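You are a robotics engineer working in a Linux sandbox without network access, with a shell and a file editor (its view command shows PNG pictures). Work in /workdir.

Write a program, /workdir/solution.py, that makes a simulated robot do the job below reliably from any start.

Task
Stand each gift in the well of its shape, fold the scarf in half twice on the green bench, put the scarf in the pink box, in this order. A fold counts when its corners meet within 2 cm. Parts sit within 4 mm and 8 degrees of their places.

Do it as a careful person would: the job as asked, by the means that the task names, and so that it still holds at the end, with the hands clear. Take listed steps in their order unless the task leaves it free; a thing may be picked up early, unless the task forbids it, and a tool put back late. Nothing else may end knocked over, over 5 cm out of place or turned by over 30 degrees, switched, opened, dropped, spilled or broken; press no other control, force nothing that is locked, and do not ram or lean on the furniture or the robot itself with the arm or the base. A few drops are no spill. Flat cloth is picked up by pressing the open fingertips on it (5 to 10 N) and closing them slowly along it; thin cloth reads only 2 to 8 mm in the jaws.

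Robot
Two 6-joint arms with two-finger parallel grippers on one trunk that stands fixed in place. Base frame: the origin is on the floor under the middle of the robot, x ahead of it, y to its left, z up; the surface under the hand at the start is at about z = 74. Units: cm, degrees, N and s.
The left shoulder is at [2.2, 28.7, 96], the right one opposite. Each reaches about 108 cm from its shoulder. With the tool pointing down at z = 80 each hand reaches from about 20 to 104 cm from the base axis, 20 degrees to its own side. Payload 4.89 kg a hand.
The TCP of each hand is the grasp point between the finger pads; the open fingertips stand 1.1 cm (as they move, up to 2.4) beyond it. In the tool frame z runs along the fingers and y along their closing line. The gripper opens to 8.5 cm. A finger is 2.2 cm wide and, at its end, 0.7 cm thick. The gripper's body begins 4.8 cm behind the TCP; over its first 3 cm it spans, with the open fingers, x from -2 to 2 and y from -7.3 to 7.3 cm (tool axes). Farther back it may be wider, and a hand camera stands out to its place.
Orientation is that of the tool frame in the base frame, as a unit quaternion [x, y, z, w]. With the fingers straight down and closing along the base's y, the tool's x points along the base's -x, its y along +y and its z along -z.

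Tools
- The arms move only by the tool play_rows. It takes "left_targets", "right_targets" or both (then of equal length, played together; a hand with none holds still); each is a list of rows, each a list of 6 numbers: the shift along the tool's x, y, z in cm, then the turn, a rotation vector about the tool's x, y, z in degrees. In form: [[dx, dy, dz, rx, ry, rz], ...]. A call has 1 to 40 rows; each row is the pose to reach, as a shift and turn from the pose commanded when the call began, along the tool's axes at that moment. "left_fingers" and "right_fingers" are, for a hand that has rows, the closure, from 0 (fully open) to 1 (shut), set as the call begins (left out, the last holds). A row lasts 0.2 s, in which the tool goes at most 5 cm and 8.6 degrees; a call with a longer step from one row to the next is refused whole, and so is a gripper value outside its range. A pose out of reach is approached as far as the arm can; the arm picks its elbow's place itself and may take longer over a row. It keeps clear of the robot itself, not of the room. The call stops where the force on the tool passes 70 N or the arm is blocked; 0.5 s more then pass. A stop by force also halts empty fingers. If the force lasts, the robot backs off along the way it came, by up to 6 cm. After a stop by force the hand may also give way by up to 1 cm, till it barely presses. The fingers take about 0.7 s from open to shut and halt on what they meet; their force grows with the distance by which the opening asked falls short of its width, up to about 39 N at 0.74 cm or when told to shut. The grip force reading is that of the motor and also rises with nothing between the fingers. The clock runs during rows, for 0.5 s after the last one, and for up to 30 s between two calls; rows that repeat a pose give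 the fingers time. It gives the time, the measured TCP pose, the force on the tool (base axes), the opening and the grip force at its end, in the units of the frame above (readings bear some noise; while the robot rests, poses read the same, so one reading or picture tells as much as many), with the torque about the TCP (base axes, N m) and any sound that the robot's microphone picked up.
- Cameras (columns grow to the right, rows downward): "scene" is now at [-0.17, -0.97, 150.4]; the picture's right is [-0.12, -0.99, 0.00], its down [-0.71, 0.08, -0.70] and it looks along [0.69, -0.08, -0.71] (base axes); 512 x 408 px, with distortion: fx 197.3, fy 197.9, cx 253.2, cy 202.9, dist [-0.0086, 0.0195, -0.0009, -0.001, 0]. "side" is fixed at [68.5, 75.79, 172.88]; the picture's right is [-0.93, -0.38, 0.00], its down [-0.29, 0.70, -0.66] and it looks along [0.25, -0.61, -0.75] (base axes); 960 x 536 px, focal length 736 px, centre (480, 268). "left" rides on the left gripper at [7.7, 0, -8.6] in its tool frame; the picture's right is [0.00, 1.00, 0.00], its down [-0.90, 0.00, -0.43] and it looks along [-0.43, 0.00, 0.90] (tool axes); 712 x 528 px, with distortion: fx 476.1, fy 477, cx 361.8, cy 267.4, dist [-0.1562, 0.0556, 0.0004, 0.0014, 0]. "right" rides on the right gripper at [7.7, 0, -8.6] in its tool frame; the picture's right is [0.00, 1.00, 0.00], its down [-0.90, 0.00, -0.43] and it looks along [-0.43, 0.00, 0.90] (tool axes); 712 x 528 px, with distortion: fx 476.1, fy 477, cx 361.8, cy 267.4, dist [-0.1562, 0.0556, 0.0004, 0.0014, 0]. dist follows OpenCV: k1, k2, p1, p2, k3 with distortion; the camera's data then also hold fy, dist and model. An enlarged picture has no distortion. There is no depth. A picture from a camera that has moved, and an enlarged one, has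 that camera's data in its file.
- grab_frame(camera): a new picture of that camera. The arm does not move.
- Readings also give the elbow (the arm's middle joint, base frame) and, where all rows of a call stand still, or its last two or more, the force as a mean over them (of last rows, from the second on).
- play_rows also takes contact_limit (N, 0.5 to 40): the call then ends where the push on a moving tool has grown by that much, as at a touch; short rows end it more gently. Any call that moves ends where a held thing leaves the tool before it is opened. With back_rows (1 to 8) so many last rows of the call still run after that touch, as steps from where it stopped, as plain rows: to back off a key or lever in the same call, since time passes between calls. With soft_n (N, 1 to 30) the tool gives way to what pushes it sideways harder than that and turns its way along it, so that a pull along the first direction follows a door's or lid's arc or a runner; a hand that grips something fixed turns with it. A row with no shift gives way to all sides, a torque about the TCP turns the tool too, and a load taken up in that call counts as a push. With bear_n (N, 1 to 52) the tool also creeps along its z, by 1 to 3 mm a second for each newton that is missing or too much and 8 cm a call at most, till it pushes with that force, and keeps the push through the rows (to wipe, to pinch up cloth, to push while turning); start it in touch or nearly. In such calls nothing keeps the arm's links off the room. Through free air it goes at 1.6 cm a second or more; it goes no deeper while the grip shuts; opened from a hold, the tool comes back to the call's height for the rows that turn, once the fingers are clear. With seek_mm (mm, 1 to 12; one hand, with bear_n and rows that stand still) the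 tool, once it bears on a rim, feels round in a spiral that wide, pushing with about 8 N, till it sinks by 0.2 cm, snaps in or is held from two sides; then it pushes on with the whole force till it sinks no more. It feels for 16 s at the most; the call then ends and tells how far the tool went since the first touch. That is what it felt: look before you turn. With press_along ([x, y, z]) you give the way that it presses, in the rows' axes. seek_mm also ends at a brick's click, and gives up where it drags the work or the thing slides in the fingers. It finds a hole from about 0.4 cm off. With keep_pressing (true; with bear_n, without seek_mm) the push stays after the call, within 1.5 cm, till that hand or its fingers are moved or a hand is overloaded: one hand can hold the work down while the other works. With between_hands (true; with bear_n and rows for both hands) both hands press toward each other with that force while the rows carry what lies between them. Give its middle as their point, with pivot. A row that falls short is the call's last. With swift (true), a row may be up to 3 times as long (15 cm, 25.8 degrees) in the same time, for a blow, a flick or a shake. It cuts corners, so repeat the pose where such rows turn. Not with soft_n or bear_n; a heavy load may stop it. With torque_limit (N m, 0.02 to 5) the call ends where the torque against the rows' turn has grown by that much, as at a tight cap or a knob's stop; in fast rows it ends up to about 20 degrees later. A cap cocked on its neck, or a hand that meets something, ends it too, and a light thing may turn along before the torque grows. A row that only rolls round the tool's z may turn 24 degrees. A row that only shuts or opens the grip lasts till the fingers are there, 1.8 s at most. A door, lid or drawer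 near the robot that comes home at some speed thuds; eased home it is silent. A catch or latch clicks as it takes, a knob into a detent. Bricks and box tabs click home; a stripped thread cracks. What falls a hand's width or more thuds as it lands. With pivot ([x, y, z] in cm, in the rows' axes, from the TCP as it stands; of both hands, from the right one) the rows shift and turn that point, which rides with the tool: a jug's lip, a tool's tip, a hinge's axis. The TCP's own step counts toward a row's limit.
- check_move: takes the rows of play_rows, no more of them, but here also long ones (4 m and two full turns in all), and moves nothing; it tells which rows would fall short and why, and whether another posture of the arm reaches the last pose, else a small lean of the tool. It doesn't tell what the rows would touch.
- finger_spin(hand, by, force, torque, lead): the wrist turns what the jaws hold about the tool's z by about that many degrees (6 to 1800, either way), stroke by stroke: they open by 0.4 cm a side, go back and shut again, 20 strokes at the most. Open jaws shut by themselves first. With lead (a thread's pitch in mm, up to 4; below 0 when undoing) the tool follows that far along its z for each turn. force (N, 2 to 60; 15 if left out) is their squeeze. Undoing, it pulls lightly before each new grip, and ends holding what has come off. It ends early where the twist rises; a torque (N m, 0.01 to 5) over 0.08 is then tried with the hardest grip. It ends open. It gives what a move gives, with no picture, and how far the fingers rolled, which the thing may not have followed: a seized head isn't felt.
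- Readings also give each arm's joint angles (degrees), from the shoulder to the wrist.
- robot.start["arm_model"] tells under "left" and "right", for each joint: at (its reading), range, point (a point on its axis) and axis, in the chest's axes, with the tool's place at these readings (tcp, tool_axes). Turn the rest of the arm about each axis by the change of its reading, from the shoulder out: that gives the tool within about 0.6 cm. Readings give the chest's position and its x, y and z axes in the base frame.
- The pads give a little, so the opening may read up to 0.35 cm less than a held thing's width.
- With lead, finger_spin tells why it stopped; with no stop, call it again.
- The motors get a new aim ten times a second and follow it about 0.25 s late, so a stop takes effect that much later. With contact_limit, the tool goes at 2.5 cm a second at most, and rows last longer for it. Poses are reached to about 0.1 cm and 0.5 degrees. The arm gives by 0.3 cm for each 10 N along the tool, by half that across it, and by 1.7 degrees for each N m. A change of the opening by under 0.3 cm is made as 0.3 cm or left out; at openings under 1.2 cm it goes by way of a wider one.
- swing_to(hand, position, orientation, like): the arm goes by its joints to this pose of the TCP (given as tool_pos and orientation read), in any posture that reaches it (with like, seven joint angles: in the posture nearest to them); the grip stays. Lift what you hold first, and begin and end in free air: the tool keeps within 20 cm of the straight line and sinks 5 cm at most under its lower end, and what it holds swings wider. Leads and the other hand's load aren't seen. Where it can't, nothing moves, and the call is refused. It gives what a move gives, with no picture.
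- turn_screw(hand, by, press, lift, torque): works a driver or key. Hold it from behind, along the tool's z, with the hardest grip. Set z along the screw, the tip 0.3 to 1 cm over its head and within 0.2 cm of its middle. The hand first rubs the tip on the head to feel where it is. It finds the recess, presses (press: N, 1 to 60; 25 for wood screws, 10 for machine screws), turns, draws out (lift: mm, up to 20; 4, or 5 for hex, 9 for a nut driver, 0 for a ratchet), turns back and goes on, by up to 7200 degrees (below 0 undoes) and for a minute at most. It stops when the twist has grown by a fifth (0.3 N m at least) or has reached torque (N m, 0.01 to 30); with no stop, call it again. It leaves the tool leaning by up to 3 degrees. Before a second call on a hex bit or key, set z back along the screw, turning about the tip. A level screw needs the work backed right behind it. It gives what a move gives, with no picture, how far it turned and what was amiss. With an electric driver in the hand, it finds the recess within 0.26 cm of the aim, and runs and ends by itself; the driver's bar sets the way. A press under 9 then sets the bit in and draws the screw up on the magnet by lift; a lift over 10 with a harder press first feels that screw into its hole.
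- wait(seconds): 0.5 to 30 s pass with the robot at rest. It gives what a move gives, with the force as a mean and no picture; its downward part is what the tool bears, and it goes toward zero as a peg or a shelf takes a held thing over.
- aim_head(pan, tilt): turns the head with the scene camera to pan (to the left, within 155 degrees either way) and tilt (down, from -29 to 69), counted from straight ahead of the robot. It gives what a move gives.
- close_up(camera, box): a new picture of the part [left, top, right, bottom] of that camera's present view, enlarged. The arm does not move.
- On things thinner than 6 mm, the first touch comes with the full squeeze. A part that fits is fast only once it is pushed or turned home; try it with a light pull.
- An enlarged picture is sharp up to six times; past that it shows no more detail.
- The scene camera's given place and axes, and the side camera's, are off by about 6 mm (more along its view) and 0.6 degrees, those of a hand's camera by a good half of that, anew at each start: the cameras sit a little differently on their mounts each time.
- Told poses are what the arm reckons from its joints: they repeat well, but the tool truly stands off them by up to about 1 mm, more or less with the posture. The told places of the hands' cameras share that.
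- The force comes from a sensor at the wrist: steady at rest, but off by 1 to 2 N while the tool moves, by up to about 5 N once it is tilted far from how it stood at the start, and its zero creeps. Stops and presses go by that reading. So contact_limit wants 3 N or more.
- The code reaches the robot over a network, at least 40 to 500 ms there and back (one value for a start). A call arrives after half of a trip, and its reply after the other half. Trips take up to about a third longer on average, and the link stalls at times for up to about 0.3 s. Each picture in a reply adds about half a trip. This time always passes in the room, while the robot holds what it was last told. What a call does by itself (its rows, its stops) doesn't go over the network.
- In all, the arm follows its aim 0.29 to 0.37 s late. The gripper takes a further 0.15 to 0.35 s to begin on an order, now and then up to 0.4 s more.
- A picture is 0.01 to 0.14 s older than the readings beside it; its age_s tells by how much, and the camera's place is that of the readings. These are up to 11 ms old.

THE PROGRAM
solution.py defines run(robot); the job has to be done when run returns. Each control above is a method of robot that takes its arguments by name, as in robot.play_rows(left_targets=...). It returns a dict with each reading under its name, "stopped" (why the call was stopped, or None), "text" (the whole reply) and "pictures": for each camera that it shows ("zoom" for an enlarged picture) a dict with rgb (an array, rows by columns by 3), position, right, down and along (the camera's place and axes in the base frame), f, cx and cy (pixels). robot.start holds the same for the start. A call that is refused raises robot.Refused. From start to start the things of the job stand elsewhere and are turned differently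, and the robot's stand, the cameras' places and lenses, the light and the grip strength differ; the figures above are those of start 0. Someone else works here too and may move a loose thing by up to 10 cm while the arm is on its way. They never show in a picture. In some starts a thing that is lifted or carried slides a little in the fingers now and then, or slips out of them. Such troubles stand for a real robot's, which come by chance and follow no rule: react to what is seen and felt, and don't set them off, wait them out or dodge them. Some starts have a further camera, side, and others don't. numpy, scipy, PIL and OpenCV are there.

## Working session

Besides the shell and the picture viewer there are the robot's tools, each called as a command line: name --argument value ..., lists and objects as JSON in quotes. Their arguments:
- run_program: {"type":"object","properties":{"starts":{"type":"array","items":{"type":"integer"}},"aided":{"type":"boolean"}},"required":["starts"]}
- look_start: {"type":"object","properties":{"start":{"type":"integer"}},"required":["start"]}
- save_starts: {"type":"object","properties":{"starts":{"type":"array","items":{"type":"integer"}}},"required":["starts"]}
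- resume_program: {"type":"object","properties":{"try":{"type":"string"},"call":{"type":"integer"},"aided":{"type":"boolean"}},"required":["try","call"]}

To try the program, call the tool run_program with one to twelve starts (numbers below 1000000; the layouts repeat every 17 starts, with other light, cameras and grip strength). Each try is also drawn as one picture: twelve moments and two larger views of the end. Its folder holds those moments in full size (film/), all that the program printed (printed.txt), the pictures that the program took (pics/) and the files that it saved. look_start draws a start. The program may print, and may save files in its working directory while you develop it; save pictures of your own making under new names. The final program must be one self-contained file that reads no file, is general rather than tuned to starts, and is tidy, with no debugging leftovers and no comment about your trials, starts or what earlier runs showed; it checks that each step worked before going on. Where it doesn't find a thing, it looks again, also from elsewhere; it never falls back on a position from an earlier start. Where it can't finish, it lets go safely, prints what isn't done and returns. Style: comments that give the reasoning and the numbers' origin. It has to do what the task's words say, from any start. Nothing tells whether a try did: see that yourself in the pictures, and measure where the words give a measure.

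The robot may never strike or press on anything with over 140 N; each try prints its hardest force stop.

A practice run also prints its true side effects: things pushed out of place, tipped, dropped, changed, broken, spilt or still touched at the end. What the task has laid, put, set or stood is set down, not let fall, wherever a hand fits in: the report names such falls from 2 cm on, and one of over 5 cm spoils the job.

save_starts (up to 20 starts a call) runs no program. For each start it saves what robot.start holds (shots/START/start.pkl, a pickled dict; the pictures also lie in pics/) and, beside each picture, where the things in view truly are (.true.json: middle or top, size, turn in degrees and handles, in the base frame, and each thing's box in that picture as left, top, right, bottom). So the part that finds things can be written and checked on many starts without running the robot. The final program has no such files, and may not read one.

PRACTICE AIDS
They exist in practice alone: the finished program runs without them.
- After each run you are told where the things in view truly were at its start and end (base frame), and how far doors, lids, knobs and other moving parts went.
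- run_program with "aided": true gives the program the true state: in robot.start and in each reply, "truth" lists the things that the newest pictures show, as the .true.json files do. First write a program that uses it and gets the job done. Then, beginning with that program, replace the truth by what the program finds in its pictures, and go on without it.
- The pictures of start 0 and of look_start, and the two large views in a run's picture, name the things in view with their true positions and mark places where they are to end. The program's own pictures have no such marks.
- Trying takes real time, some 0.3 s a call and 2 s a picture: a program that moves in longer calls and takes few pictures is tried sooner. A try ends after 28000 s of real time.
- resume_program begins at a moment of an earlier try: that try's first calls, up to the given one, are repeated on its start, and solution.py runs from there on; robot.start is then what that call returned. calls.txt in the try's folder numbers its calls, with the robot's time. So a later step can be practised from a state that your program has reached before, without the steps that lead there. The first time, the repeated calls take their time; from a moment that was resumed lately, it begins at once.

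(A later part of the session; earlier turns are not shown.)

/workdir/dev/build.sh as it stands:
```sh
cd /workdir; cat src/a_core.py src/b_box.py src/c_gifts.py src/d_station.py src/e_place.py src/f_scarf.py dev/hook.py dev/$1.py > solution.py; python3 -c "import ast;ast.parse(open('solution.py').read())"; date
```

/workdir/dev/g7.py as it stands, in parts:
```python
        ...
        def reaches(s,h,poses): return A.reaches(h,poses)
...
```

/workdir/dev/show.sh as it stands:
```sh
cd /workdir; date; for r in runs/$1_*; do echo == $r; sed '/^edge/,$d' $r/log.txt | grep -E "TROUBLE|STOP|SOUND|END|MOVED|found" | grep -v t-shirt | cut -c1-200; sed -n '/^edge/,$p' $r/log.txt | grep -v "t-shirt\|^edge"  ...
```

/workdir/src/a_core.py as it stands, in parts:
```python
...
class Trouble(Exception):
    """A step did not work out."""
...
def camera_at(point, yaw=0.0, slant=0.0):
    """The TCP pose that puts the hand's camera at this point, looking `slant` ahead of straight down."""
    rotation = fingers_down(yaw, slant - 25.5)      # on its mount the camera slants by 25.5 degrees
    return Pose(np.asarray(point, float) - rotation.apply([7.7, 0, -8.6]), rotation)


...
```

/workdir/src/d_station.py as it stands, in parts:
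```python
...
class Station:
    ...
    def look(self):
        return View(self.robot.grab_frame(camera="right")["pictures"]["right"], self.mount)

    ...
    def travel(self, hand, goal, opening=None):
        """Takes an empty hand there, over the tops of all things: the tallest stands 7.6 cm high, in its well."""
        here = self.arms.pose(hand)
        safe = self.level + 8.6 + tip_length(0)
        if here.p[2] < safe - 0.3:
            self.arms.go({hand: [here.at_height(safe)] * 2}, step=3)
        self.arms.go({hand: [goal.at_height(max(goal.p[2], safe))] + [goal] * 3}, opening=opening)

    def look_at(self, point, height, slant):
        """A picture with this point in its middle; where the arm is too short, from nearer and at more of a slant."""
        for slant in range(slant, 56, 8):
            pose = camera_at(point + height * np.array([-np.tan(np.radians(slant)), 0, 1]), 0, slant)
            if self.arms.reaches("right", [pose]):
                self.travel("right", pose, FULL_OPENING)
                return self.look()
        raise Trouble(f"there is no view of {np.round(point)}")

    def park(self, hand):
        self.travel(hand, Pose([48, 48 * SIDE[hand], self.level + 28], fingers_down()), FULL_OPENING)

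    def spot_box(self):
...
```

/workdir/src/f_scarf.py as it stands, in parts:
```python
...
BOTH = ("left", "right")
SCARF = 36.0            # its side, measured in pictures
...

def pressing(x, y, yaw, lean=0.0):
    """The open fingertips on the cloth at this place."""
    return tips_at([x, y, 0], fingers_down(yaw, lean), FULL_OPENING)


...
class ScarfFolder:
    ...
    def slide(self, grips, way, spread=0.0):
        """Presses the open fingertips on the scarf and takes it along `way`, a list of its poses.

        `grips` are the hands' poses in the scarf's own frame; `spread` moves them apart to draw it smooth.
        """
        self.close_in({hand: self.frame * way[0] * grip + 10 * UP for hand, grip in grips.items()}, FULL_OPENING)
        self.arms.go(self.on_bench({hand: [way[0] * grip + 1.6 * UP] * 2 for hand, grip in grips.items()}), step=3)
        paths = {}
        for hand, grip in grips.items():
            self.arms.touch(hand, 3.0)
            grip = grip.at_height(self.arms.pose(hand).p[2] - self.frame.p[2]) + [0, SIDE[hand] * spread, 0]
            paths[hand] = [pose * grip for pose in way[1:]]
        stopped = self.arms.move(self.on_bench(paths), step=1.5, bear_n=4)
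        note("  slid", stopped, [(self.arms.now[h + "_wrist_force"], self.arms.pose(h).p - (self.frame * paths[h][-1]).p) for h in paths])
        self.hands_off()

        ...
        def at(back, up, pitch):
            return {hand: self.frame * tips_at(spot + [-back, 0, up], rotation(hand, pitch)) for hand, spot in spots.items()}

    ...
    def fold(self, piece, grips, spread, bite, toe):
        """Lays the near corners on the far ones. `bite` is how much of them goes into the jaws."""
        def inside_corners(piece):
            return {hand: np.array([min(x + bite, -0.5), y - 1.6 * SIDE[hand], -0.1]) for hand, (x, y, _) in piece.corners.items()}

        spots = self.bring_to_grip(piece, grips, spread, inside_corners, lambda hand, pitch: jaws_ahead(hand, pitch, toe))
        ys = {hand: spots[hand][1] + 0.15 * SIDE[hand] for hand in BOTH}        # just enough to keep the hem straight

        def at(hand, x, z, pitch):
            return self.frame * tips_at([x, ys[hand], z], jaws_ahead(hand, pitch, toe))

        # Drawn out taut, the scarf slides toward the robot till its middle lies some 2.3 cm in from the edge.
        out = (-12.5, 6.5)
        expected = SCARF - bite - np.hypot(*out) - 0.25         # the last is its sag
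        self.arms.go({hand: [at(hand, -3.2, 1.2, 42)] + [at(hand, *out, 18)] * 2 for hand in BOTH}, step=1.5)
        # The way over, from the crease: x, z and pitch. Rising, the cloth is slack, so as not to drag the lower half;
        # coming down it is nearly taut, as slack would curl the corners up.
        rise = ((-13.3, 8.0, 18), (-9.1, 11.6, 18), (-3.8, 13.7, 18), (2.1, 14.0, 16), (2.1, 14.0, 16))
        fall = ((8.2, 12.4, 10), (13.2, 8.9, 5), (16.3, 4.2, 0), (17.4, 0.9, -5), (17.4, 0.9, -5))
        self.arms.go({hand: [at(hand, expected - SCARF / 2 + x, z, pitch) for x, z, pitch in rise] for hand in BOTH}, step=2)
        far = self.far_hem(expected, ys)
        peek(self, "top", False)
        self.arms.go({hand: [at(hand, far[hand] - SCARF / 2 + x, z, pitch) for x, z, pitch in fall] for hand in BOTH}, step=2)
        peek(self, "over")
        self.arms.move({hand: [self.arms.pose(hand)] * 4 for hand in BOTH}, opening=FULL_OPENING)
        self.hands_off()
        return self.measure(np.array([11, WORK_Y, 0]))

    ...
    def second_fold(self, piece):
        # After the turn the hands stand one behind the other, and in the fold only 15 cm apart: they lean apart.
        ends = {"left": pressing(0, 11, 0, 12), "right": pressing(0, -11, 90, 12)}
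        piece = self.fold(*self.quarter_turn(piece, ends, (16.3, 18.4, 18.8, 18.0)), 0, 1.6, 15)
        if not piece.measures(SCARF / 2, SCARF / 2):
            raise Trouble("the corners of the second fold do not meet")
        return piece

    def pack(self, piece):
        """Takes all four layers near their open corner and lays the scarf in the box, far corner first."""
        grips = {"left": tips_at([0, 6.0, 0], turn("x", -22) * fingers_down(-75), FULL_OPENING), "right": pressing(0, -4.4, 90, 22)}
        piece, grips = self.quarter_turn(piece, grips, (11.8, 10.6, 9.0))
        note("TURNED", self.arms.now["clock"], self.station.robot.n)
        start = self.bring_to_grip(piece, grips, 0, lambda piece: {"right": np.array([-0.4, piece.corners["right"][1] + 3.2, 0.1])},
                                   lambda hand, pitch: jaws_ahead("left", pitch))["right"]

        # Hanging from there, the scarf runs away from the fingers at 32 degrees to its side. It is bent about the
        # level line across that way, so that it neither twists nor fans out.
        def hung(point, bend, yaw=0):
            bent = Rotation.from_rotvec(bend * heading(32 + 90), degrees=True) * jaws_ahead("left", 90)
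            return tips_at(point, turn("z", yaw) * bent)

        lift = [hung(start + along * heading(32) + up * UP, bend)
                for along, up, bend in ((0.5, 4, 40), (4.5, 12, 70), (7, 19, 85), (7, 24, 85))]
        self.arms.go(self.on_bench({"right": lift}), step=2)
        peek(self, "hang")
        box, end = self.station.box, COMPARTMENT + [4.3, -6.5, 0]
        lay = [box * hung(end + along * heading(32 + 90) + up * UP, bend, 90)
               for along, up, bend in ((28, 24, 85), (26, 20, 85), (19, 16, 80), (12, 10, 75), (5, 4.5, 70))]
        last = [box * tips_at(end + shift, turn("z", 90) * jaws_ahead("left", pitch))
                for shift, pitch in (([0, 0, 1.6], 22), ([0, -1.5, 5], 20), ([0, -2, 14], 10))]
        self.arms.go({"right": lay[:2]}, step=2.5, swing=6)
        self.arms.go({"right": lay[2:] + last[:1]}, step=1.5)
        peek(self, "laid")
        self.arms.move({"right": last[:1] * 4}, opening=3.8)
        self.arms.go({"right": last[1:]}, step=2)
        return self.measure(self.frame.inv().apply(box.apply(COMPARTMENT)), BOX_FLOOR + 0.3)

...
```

```bash
sh /workdir/dev/show.sh 035
```

```text
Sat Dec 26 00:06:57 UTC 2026
== runs/035_start1718
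END 320.7 []
  piece [21.06 26.75] 8.0 37.38 35.47 near [ 0.17 41.5 ] [5.02 6.68] views 2
     true [[0.2, 41.5, 0.0], [5.1, 6.7, 0.0], [40.8, 11.6, 0.0], [35.8, 46.7, 0.0]] d [35.1, 50.4, 36.0, 36.0, 50.4, 35.5] top 1.5
  slid None [([0.9, 0.8, 4.2], ([0.1 , 0.03, 0.01])), ([1.4, 0.9, 2.3], ([ 0.02, -0.01,  0.  ]))]
TROUBLE there is no view of [94. 33. 74.] 210
== runs/035_start1723
END 263.4 []
  piece [28.81 24.19] 2.1 37.1 35.43 near [ 9.7  41.04] [10.96  5.92] views 2
     true [[9.7, 41.2, 0.0], [10.9, 6.0, 0.0], [46.9, 7.2, 0.0], [45.6, 42.6, 0.0]] d [35.2, 50.4, 35.9, 36.0, 50.4, 35.4] top 1.5
  slid None [([0.8, -0.4, 2.6], ([ 0.05, -0.03, -0.03])), ([1.8, 1.1, 4.8], ([ 0.05,  0.04, -0.04]))]
  piece [15.54 22.6 ] 0.5 36.06 35.98 near [-2.64 40.35] [-2.3  4.5] views 2
     true [[-2.5, 40.4, -0.5], [-2.3, 4.6, -0.4], [33.7, 4.8, 0.0], [33.4, 40.8, 0.0]] d [35.8, 50.8, 35.9, 36.0, 50.8, 36.0] top 0.5
  hem [(0.15, [2.6, -3.4, 1.3], ([-0.01, -0.01,  0.01])), (0.15, [-0.3, -0.5, 0.6], ([ 0.01,  0.04, -0.03]))]
     gripped [[-2.3, 40.4, 0.5], [-2.1, 4.7, 0.6], [33.6, 4.8, 0.0], [33.3, 40.8, 0.0]] d [35.7, 50.6, 35.6, 35.7, 50.6, 36.0] top 0.7
  far hem 20.310997196394627 ((19.58599719639463), (0.0))
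     top [[4.1, 40.6, 15.0], [4.0, 4.4, 15.2], [19.6, 4.3, 0.0], [19.7, 40.3, 0.0]] d [36.2, 42.2, 21.6, 21.8, 42.0, 36.0] top 15.3
     over [[19.1, 40.6, 2.1], [19.1, 4.5, 2.2], [19.6, 4.3, 0.0], [19.7, 40.3, 0.0]] d [36.1, 36.4, 2.2, 2.3, 35.9, 36.0] top 2.3
  piece [12.05 22.54] 0.6 18.04 37.07 near [ 2.9  40.65] [3.25 4.05] views 1
     true [[19.2, 41.0, 0.1], [20.8, 5.3, 0.0], [19.6, 4.3, 0.0], [19.7, 40.3, 0.0]] d [35.7, 36.7, 0.9, 1.6, 35.0, 36.0] top 1.5
FOLD 1 339.9 238
  slid None [([0.6, 0.3, 1.7], ([-0.03, -0.07, -0.04])), ([1.5, -2.4, 6.9], ([ 0.13,  0.01, -0.04]))]
  piece [15.18 25.15] 14.6 36.57 18.89 near [-3.18 30.08] [ 0.07 12.88] views 2
     true [[34.3, 22.1, 0.1], [-0.1, 13.3, 0.0], [-1.0, 14.6, 0.0], [33.7, 22.5, 0.0]] d [35.5, 36.1, 0.7, 1.6, 35.0, 35.6] top 2.0
  slid None [([0.3, 1.9, 2.2], ([ 0.01, -0.05, -0.04])), ([0.5, 1.2, 3.6], ([ 0.07, -0.04, -0.01]))]
  piece [14.8  23.01] 4.5 36.21 18.86 near [-2.54 31.04] [-2.43 13.62] views 2
     true [[33.0, 16.6, 0.1], [-2.5, 14.1, -0.2], [-2.7, 15.3, -0.5], [32.5, 17.2, 0.0]] d [35.6, 35.7, 0.8, 1.3, 35.1, 35.3] top 2.0
  hem [(0.15, [3.1, -2.5, 1.1], ([-0.02,  0.05, -0.04])), (0.2, [1.8, 0.0, 7.0], ([0.14, 0.  , 0.37]))]
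     gripped [[32.8, 16.5, 0.1], [-2.1, 14.0, 1.2], [-2.3, 15.3, 1.3], [32.3, 17.1, 0.0]] d [35.0, 35.1, 0.8, 1.3, 34.6, 34.7] top 1.9
  far hem 20.060997196394627 ((18.87924043963787), (-0.06756756756756759))
     top [[18.9, 14.9, 0.1], [3.7, 13.9, 15.5], [3.6, 15.2, 15.9], [18.1, 15.6, 0.0]] d [21.7, 22.0, 1.1, 1.4, 21.2, 21.5] top 15.9
     over [[19.4, 15.0, 0.0], [18.4, 13.8, 2.4], [18.4, 15.1, 2.9], [18.2, 15.6, 0.0]] d [2.9, 3.1, 1.3, 1.4, 3.0, 2.9] top 4.2
  piece [11.94 22.34] 1.9 18.47 19.14 near [ 3.88 31.62] [ 3.92 12.56] views 1
     true [[19.4, 15.0, 0.0], [20.7, 14.3, 1.1], [20.3, 15.6, 2.4], [18.2, 15.6, 0.0]] d [1.8, 2.6, 1.3, 1.9, 3.0, 3.2] top 4.2
FOLD 2 436.2 293
  slid None [([-0.4, 1.5, 2.1], ([ 0.01, -0.12, -0.28])), ([3.3, -0.4, 9.5], ([ 0.17,  0.07, -0.13]))]
  piece [ 7.27 22.53] 0.0 18.9 18.3 near [-2.18 31.52] [-1.27 13.38] views 1
     true [[0.0, 15.0, 0.1], [-0.7, 13.7, 0.6], [0.3, 13.5, 1.5], [0.7, 16.3, 0.0]] d [1.6, 2.1, 1.5, 1.4, 3.0, 3.2] top 2.8
TURNED 464.7 305
  slid None [([0.0, 1.4, 1.8], ([-0.01, -0.01, -0.09])), ([0.8, 1.0, 2.3], ([ 0.08,  0.01, -0.01]))]
  piece [ 6.85 22.22] -2.2 18.92 18.55 near [-2.24 31.78] [-2.13 13.31] views 1
     true [[-0.7, 15.0, 0.1], [-1.6, 13.7, 0.3], [-0.8, 13.3, 0.9], [0.0, 16.2, 0.0]] d [1.6, 1.9, 1.4, 1.1, 3.0, 3.1] top 2.7
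  hem [(0.2, [2.3, 0.8, 6.1], ([0.12, 0.04, 0.29]))]
     gripped [[-0.6, 15.0, 0.5], [-1.5, 13.7, 0.9], [-0.6, 13.3, 1.2], [-0.1, 16.2, 0.0]] d [1.6, 1.8, 1.4, 1.0, 3.0, 3.2] top 2.7
     hang [[6.1, 19.3, 24.8], [6.2, 18.8, 26.2], [7.2, 18.7, 25.8], [-5.9, 15.6, -0.3]] d [1.5, 1.6, 28.1, 1.1, 29.3, 29.4] top 26.2
     laid [[32.4, -18.8, 2.1], [33.5, -19.2, 3.0], [33.7, -18.2, 2.8], [7.9, -4.0, 1.5]] d [1.5, 1.6, 28.6, 1.0, 29.8, 29.5] top 5.4
  piece [ 21.25 -11.34] -5.3 27.27 18.67 near [ 8.71 -1.99] [ 16.52 -11.31] views 1
     true [[32.4, -19.8, 0.8], [33.0, -21.2, 1.4], [33.3, -20.1, 2.4], [7.9, -4.0, 1.6]] d [1.6, 1.9, 29.2, 1.5, 30.4, 30.1] top 5.4
DONE 525.2
```

```bash
cd /workdir && python3 - <<'EOF'
s=open('src/f_scarf.py').read()
s=s.replace('''        ys = {hand: spots[hand][1] + 0.15 * SIDE[hand] for hand in BOTH}        # just enough to keep the hem straight
''','''        ys = {hand: spots[hand][1] for hand in BOTH}
''')
a=s.index("        # The way over, from the crease"); b=s.index("        self.arms.go({hand: [at(hand, expected - SCARF / 2")
s=s[:a]+'''        # The way over, from the crease: x, z and pitch. It leaves the cloth 3 cm of slack, so that the crease lags behind
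        # its place; the last, level stroke draws it there and takes the slack out.
        rise = ((-13.3, 8.0, 18), (-9.1, 11.6, 18), (-3.8, 13.5, 18), (2.0, 13.5, 16), (2.0, 13.5, 16))
        fall = ((7.0, 11.7, 10), (11.2, 8.6, 5), (14.0, 4.8, 0), (15.5, 1.8, -5), (17.3, 0.9, -5), (17.3, 0.9, -5))
'''+s[b:]
s=s.replace('''            return {hand: np.array([min(x + bite, -0.5), y - 1.6 * SIDE[hand], -0.1]) for hand, (x, y, _) in piece.corners.items()}
''','''            return {hand: hem_spot(x + bite, y - 1.6 * SIDE[hand]) for hand, (x, y, _) in piece.corners.items()}
''')
s=s.replace('''def pressing(''','''def hem_spot(x, y):
    """Where the fingertips shut: level with the cloth, but clear of the bench's edge."""
    return np.array([min(x, -0.3), y, np.interp(x, [-1.1, -0.6], [-0.1, 0.45])])


def pressing(''')
s=s.replace("np.array([-0.4, piece.corners[\"right\"][1] + 3.2, 0.1])","hem_spot(-0.3, piece.corners[\"right\"][1] + 3.2)")
s=s.replace('''        # After the turn the hands stand one behind the other, and in the fold only 15 cm apart: they lean apart.
        ends = {"left": pressing(0, 11, 0, 12), "right": pressing(0, -11, 90, 12)}
''','''        ends = {"left": pressing(0, 11, 0), "right": pressing(0, -13, 90)}      # at 20 cm apart the wrists would meet
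''')
s=s.replace("step=1.5, bear_n=4)","step=1.5, bear_n=5)")
open('src/f_scarf.py','w').write(s)
s=open('src/d_station.py').read()
a=s.index("    def look_at"); b=s.index("    def park")
s=s[:a]+'''    def look_at(self, point, height, slant):
        """A picture with this point in its middle; where the arm is too short, from nearer its shoulder."""
        inward = np.sign(self.robot.start["arm_model"]["right"]["point"][0][1] - point[1])
        for more, aside in ((0, 0), (8, 0), (8, 8), (16, 8), (16, 16), (24, 16), (32, 20)):
            slopes = np.tan(np.radians([min(slant + more, 55), aside]))
            pose = camera_at(point + height * np.array([-slopes[0], inward * slopes[1], 1]), 0, min(slant + more, 55))
            if self.arms.reaches("right", [pose]):
                self.travel("right", pose, FULL_OPENING)
                return self.look()
        raise Trouble(f"there is no view of {np.round(point)}")

'''+s[b:]
s=s.replace('''        inward = np.sign(self.robot.start["arm_model"]["right"]["point"][0][1] - point[1])
''','''        inward = np.sign(-42 - point[1])        # the right arm stands at y = -42
''')
open('src/d_station.py','w').write(s)
EOF
grep -n "grab_frame" runs/035_start1723/calls.txt | tail -22 | tr '\n' ' '; sed -n 215,232p runs/035_start1723/calls.txt
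```

```text
196:196 272.8 s grab_frame 201:201 275.2 s grab_frame 214:214 298.8 s grab_frame 219:219 301.1 s grab_frame 227:227 318.1 s grab_frame 230:230 324.1 s grab_frame 232:232 327.6 s grab_frame 238:238 340.0 s grab_frame 251:251 367.6 s grab_frame 256:256 369.9 s grab_frame 269:269 394.8 s grab_frame 274:274 397.1 s grab_frame 282:282 414.2 s grab_frame 285:285 420.2 s grab_frame 287:287 423.8 s grab_frame 293:293 436.3 s grab_frame 305:305 464.9 s grab_frame 317:317 490.6 s grab_frame 324:324 503.3 s grab_frame 326:326 507.2 s grab_frame 329:329 517.4 s grab_frame 335:335 525.4 s grab_frame 215 299.1 s check_move
216 299.2 s check_move
217 299.3 s check_move
218 301.0 s play_rows
219 301.1 s grab_frame
220 305.1 s play_rows
221 308.8 s play_rows
222 310.3 s play_rows
223 312.0 s play_rows
224 313.6 s play_rows
225 315.9 s play_rows
226 318.0 s play_rows
227 318.1 s grab_frame
228 320.9 s play_rows
229 324.0 s play_rows
230 324.1 s grab_frame
231 327.5 s play_rows
232 327.6 s grab_frame
```

```bash
cd /workdir; ls; wc -l src/*.py dev/*.py; cat dev/build.sh dev/show.sh; cat src/a_core.py
```

```text
dev
pics
runs
shots
solution.py
src
start0
v
   267 src/a_core.py
    90 src/b_box.py
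   115 src/c_gifts.py
    88 src/d_station.py
   234 src/e_place.py
   307 src/f_scarf.py
    53 dev/base.py
   111 dev/cl.py
    11 dev/data.py
    30 dev/e1.py
    15 dev/e10.py
    17 dev/e11.py
    27 dev/e12.py
    16 dev/e13.py
    19 dev/e14.py
    29 dev/e2.py
    10 dev/e3.py
    16 dev/e4.py
     9 dev/e5.py
    18 dev/e6.py
    26 dev/e7.py
    14 dev/e8.py
    23 dev/e9.py
    89 dev/g1.py
     2 dev/g2.py
     4 dev/g3.py
     4 dev/g4.py
     6 dev/g5.py
    12 dev/g6.py
    39 dev/g7.py
    54 dev/hook.py
    11 dev/lib.py
    43 dev/m1.py
    19 dev/m2.py
    13 dev/mont.py
    16 dev/s1.py
    14 dev/s2.py
    18 dev/s3.py
    34 dev/s4.py
    23 dev/s5.py
    19 dev/s6.py
    15 dev/s7.py
    10 dev/s8.py
    11 dev/summ.py
    12 dev/t1.py
    21 dev/t2.py
  2034 total
cd /workdir; cat src/a_core.py src/b_box.py src/c_gifts.py src/d_station.py src/e_place.py src/f_scarf.py dev/hook.py dev/$1.py > solution.py; python3 -c "import ast;ast.parse(open('solution.py').read())"; date
cd /workdir; date; for r in runs/$1_*; do echo == $r; sed '/^edge/,$d' $r/log.txt | grep -E "TROUBLE|STOP|SOUND|END|MOVED|found" | grep -v t-shirt | cut -c1-200; sed -n '/^edge/,$p' $r/log.txt | grep -v "t-shirt\|^edge" | sed 's/np.float64//g; s/array//g' | cut -c1-200; done
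import copy
import itertools
import re

import cv2
import numpy as np
from scipy.optimize import least_squares
from scipy.spatial.distance import cdist
from scipy.spatial.transform import Rotation
from scipy.stats import theilslopes

# Lengths are in cm, angles in degrees and forces in N, in the robot's base frame.

UP = np.array([0.0, 0.0, 1.0])
SIDE = {"left": 1, "right": -1}
FULL_OPENING = 8.5


class Trouble(Exception):
    """A step did not work out."""


def turn(axis, angle):
    return Rotation.from_euler(axis, angle, degrees=True)


def heading(angle):
    return turn("z", angle).apply([1.0, 0.0, 0.0])


def wrap(angle, period=360.0):
    return (angle + period / 2) % period - period / 2


class Pose:
    """A place and an orientation; a * b is b, given in a's axes, in the frame that holds a."""

    def __init__(self, p=(0, 0, 0), r=None):
        self.p = np.array(p, float)
        self.r = Rotation.identity() if r is None else r

    def __mul__(self, other):
        return Pose(self.apply(other.p), self.r * other.r)

    def __add__(self, shift):
        return Pose(self.p + shift, self.r)

    def apply(self, points):
        return self.p + self.r.apply(points)

    def inv(self):
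        return Pose(-self.r.inv().apply(self.p), self.r.inv())

    def at_height(self, z):
        return Pose([self.p[0], self.p[1], z], self.r)

    @property
    def yaw(self):
        x = self.r.apply([1, 0, 0])
        return np.degrees(np.arctan2(x[1], x[0]))

    @property
    def tilt(self):
        return np.degrees(np.arccos(np.clip(self.r.apply(UP)[2], -1, 1)))


# ---------------------------------------------------------------- the hands

def fingers_down(yaw=0.0, lean=0.0):
    """At yaw 0 the jaws close along y and the camera is on the robot's side; lean tips the fingers away from it."""
    return turn("z", yaw) * turn("y", -lean) * Rotation.from_quat([0, 1, 0, 0])


def tip_length(opening):
    """How far the fingertips stand beyond the TCP; measured by touching the bench at these openings."""
    return np.interp(opening, [0, 1.7, 3.0, 4.3, 6.4, 8.5], [2.44, 2.42, 2.37, 2.22, 1.8, 1.1])


def tips_at(point, rotation, opening=0.0):
    """The TCP pose that puts the middle between the fingertips at this point."""
    return Pose(np.asarray(point, float) - rotation.apply(UP) * tip_length(opening), rotation)


def camera_at(point, yaw=0.0, slant=0.0):
    """The TCP pose that puts the hand's camera at this point, looking `slant` ahead of straight down."""
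    rotation = fingers_down(yaw, slant - 25.5)      # on its mount the camera slants by 25.5 degrees
    return Pose(np.asarray(point, float) - rotation.apply([7.7, 0, -8.6]), rotation)


class Arms:
    """Moves the hands along straight lines between poses and keeps the newest readings."""

    def __init__(self, robot):
        self.robot = robot
        self.now = robot.start

    def pose(self, hand):
        return Pose(self.now[hand + "_tool_pos"], Rotation.from_quat(self.now[hand + "_orientation"]))

    def opening(self, hand):
        return self.now[hand + "_grip_width"]

    def rows(self, hand, poses):
        back = self.pose(hand).inv()
        steps = [back * pose for pose in poses]
        return [[float(v) for v in (*s.p, *s.r.as_rotvec(degrees=True))] for s in steps]

    def move(self, paths, step=4.5, swing=8.0, opening=None, **options):
        """Takes each hand through its list of poses, at `step` cm and `swing` degrees a row at most.

        A pose given twice is a short halt, which keeps the lagging arm from cutting that corner.
        Returns why the move was stopped, or None.
        """
        last = {hand: self.pose(hand) for hand in paths}
        poses = {hand: [] for hand in paths}
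        for goals in zip(*paths.values()):
            legs = {hand: last[hand].inv() * goal for hand, goal in zip(paths, goals)}
            count = max(max(np.linalg.norm(leg.p) / step, np.degrees(leg.r.magnitude()) / swing) for leg in legs.values())
            count = max(1, int(np.ceil(count)))
            for hand, leg in legs.items():
                for share in np.arange(1, count + 1) / count:
                    poses[hand].append(last[hand] * Pose(leg.p * share, Rotation.from_rotvec(leg.r.as_rotvec() * share)))
                last[hand] = poses[hand][-1]
        if opening is not None:
            options.update({hand + "_fingers": float(np.clip(1 - opening / FULL_OPENING, 0, 1)) for hand in paths})
        first = 0
        while first < len(poses[hand]):
            targets = {hand + "_targets": self.rows(hand, poses[hand][first:first + 40]) for hand in paths}    # a call's limit
            self.now = self.robot.play_rows(**targets, **options)
            parted = re.search(r"row (\d+).*left the tool", self.now["stopped"] or "")
            if parted and all(self.opening(hand) > 7 for hand in paths):
                first += int(parted[1])         # wide open jaws have lost nothing: they came off the cloth they pressed
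            elif self.now["stopped"]:
                return self.now["stopped"]
            else:
                first += 40
        return None

    def go(self, paths, **options):
        """A move through free air: nothing may stop it, and it has to arrive."""
        stopped = self.move(paths, **options)
        if stopped:
            raise Trouble("a move was stopped: " + stopped)
        for hand, path in paths.items():
            if np.linalg.norm(self.pose(hand).p - path[-1].p) > 2.0:
                raise Trouble(f"the {hand} hand did not get to {np.round(path[-1].p)}")

    def settle(self, hand, goal):
        """Poses are reached to 1 mm but told to 0.1 mm, so what is left over can be taken out."""
        for _ in range(3):
            left_over = self.pose(hand).inv() * goal
            if np.linalg.norm(left_over.p) < 0.035 and np.degrees(left_over.r.magnitude()) < 0.5:
                return
            self.go({hand: [goal, goal]})

    def set_jaws(self, hands, opening):
        self.move({hand: [self.pose(hand)] for hand in hands}, opening=opening)

    def touch(self, hand, depth):
        """Goes down slowly by `depth` at most, till the tool meets something."""
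        if not self.move({hand: [self.pose(hand) + -depth * UP]}, step=0.3, contact_limit=3.5):
            raise Trouble(f"the {hand} hand met no surface")

    def reaches(self, hand, poses):
        answer = self.robot.check_move(**{hand + "_targets": self.rows(hand, poses)})
        return "every row is in reach" in answer["text"]


# ---------------------------------------------------------------- pictures

class View:
    """A picture with its camera. `mount` is how the camera sits off its told place: shift and turn in its own axes."""

    def __init__(self, picture, mount=np.zeros(6)):
        self.picture = picture
        told = np.array([picture["right"], picture["down"], picture["along"]], float)
        self.origin = np.array(picture["position"], float) + mount[:3] @ told
        self.axes = Rotation.from_rotvec(mount[3:], degrees=True).as_matrix() @ told
        self.focal = np.array([picture["f"], picture.get("fy") or picture["f"]])
        self.centre = np.array([picture["cx"], picture["cy"]])
        self.lens = np.zeros(5) if picture.get("dist") is None else np.array(picture["dist"], float)
        self.size = np.array(picture["rgb"].shape[1::-1])
        self.told = Pose(picture["position"], Rotation.from_matrix(told.T))
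        self._tones = None

    @property
    def tones(self):
        """Log colours: in them shade, exposure and a colour cast are mere offsets."""
        if self._tones is None:
            self._tones = np.log(cv2.GaussianBlur(self.picture["rgb"].astype(np.float32), (0, 0), 0.8) + 8)
        return self._tones

    def project(self, points):
        local = (np.asarray(points) - self.origin) @ self.axes.T
        x, y = np.moveaxis(np.clip(local[..., :2] / np.maximum(local[..., 2:], 0.1), -3, 3), -1, 0)
        k1, k2, p1, p2, k3 = self.lens
        rr = x * x + y * y
        scale = 1 + rr * (k1 + rr * (k2 + rr * k3))
        bent = [x * scale + 2 * p1 * x * y + p2 * (rr + 2 * x * x), y * scale + p1 * (rr + 2 * y * y) + 2 * p2 * x * y]
        return self.centre + self.focal * np.stack(bent, -1)

    def shows(self, pixels, margin=3):
        return ((pixels > margin) & (pixels < self.size - 1 - margin)).all(-1)


def sample(image, pixels):
    """The image's values at these (column, row) places, in an array of their shape."""
    flat = pixels.reshape(-1, 2).astype(np.float32)
    count, width = len(flat), 1024                              # remap wants a 2-D list of places
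    grid = np.resize(flat, (-(-count // width), width, 2))
    values = cv2.remap(image, grid, None, cv2.INTER_LINEAR, borderMode=cv2.BORDER_REPLICATE)
    return values.reshape((-1,) + image.shape[2:])[:count].reshape(pixels.shape[:-1] + image.shape[2:])


def plan_grid(centre, half, pitch):
    """Points of a level plane round `centre`: x grows with the row, y with the column."""
    xs, ys = (np.arange(-round(h / pitch), round(h / pitch) + 1) * pitch for h in half)
    return np.stack(np.meshgrid(xs, ys, [0.0], indexing="ij"), -1)[:, :, 0] + centre


def unit(vectors):
    return vectors / np.maximum(np.linalg.norm(vectors, axis=-1, keepdims=True), 1e-9)


def edge_normals(view, points, along):
    """Pixels of points on edges that run `along`, and the unit normals to these edges in the picture."""
    pixels = view.project(points)
    tangent = unit(view.project(points + 0.01 * along) - pixels)
    return pixels, tangent[..., ::-1] * [1, -1]


def strongest_step(view, pixels, normals, reach, strength):
    """Looks `reach` pixels either way along each normal for the strongest step in tone.

    Returns where it is, to a fraction of a pixel, and how strong; `strength` rates the changes in tone.
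    """
    offsets = np.arange(-reach - 1.5, reach + 1.6, 0.5)
    tones = sample(view.tones, pixels[:, None] + normals[:, None] * offsets[:, None])
    steps = strength(tones[:, 4:] - tones[:, :-4])
    best, each = steps[:, 1:-1].argmax(1) + 1, np.arange(len(pixels))
    before, peak, after = steps[each, best - 1], steps[each, best], steps[each, best + 1]
    offset = offsets[best + 2] + 0.25 * np.clip((before - after) / np.minimum(before - 2 * peak + after, -1e-6), -1, 1)
    return pixels + normals * offset[:, None], peak * view.shows(pixels, reach + 2)


# ---------------------------------------------------------------- shapes

def rectangle(x, y, bevel=0.0):
    """Outlines run anticlockwise, seen from above."""
    half = np.array([[x / 2, y / 2 - bevel], [x / 2 - bevel, y / 2], [bevel - x / 2, y / 2], [-x / 2, y / 2 - bevel]])
    corners = np.vstack([half, -half])
    return corners if bevel else corners[::2]


def oval(x, y, sides=16):
    angles = np.arange(sides) * 2 * np.pi / sides
    return np.c_[-np.sin(angles) * x / 2, np.cos(angles) * y / 2]


def along_outline(outline, z, pitch):
    """Points about `pitch` apart on a level outline, and its direction at each."""
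    points, directions = [], []
    for a, b in zip(outline, np.roll(outline, -1, 0)):
        count = max(1, int(np.linalg.norm(b - a) / pitch))
        points += [[*(a + (b - a) * share), z] for share in (np.arange(count) + 0.5) / count]
        directions += [[*unit(b - a), 0.0]] * count
    return np.array(points), np.array(directions)
```

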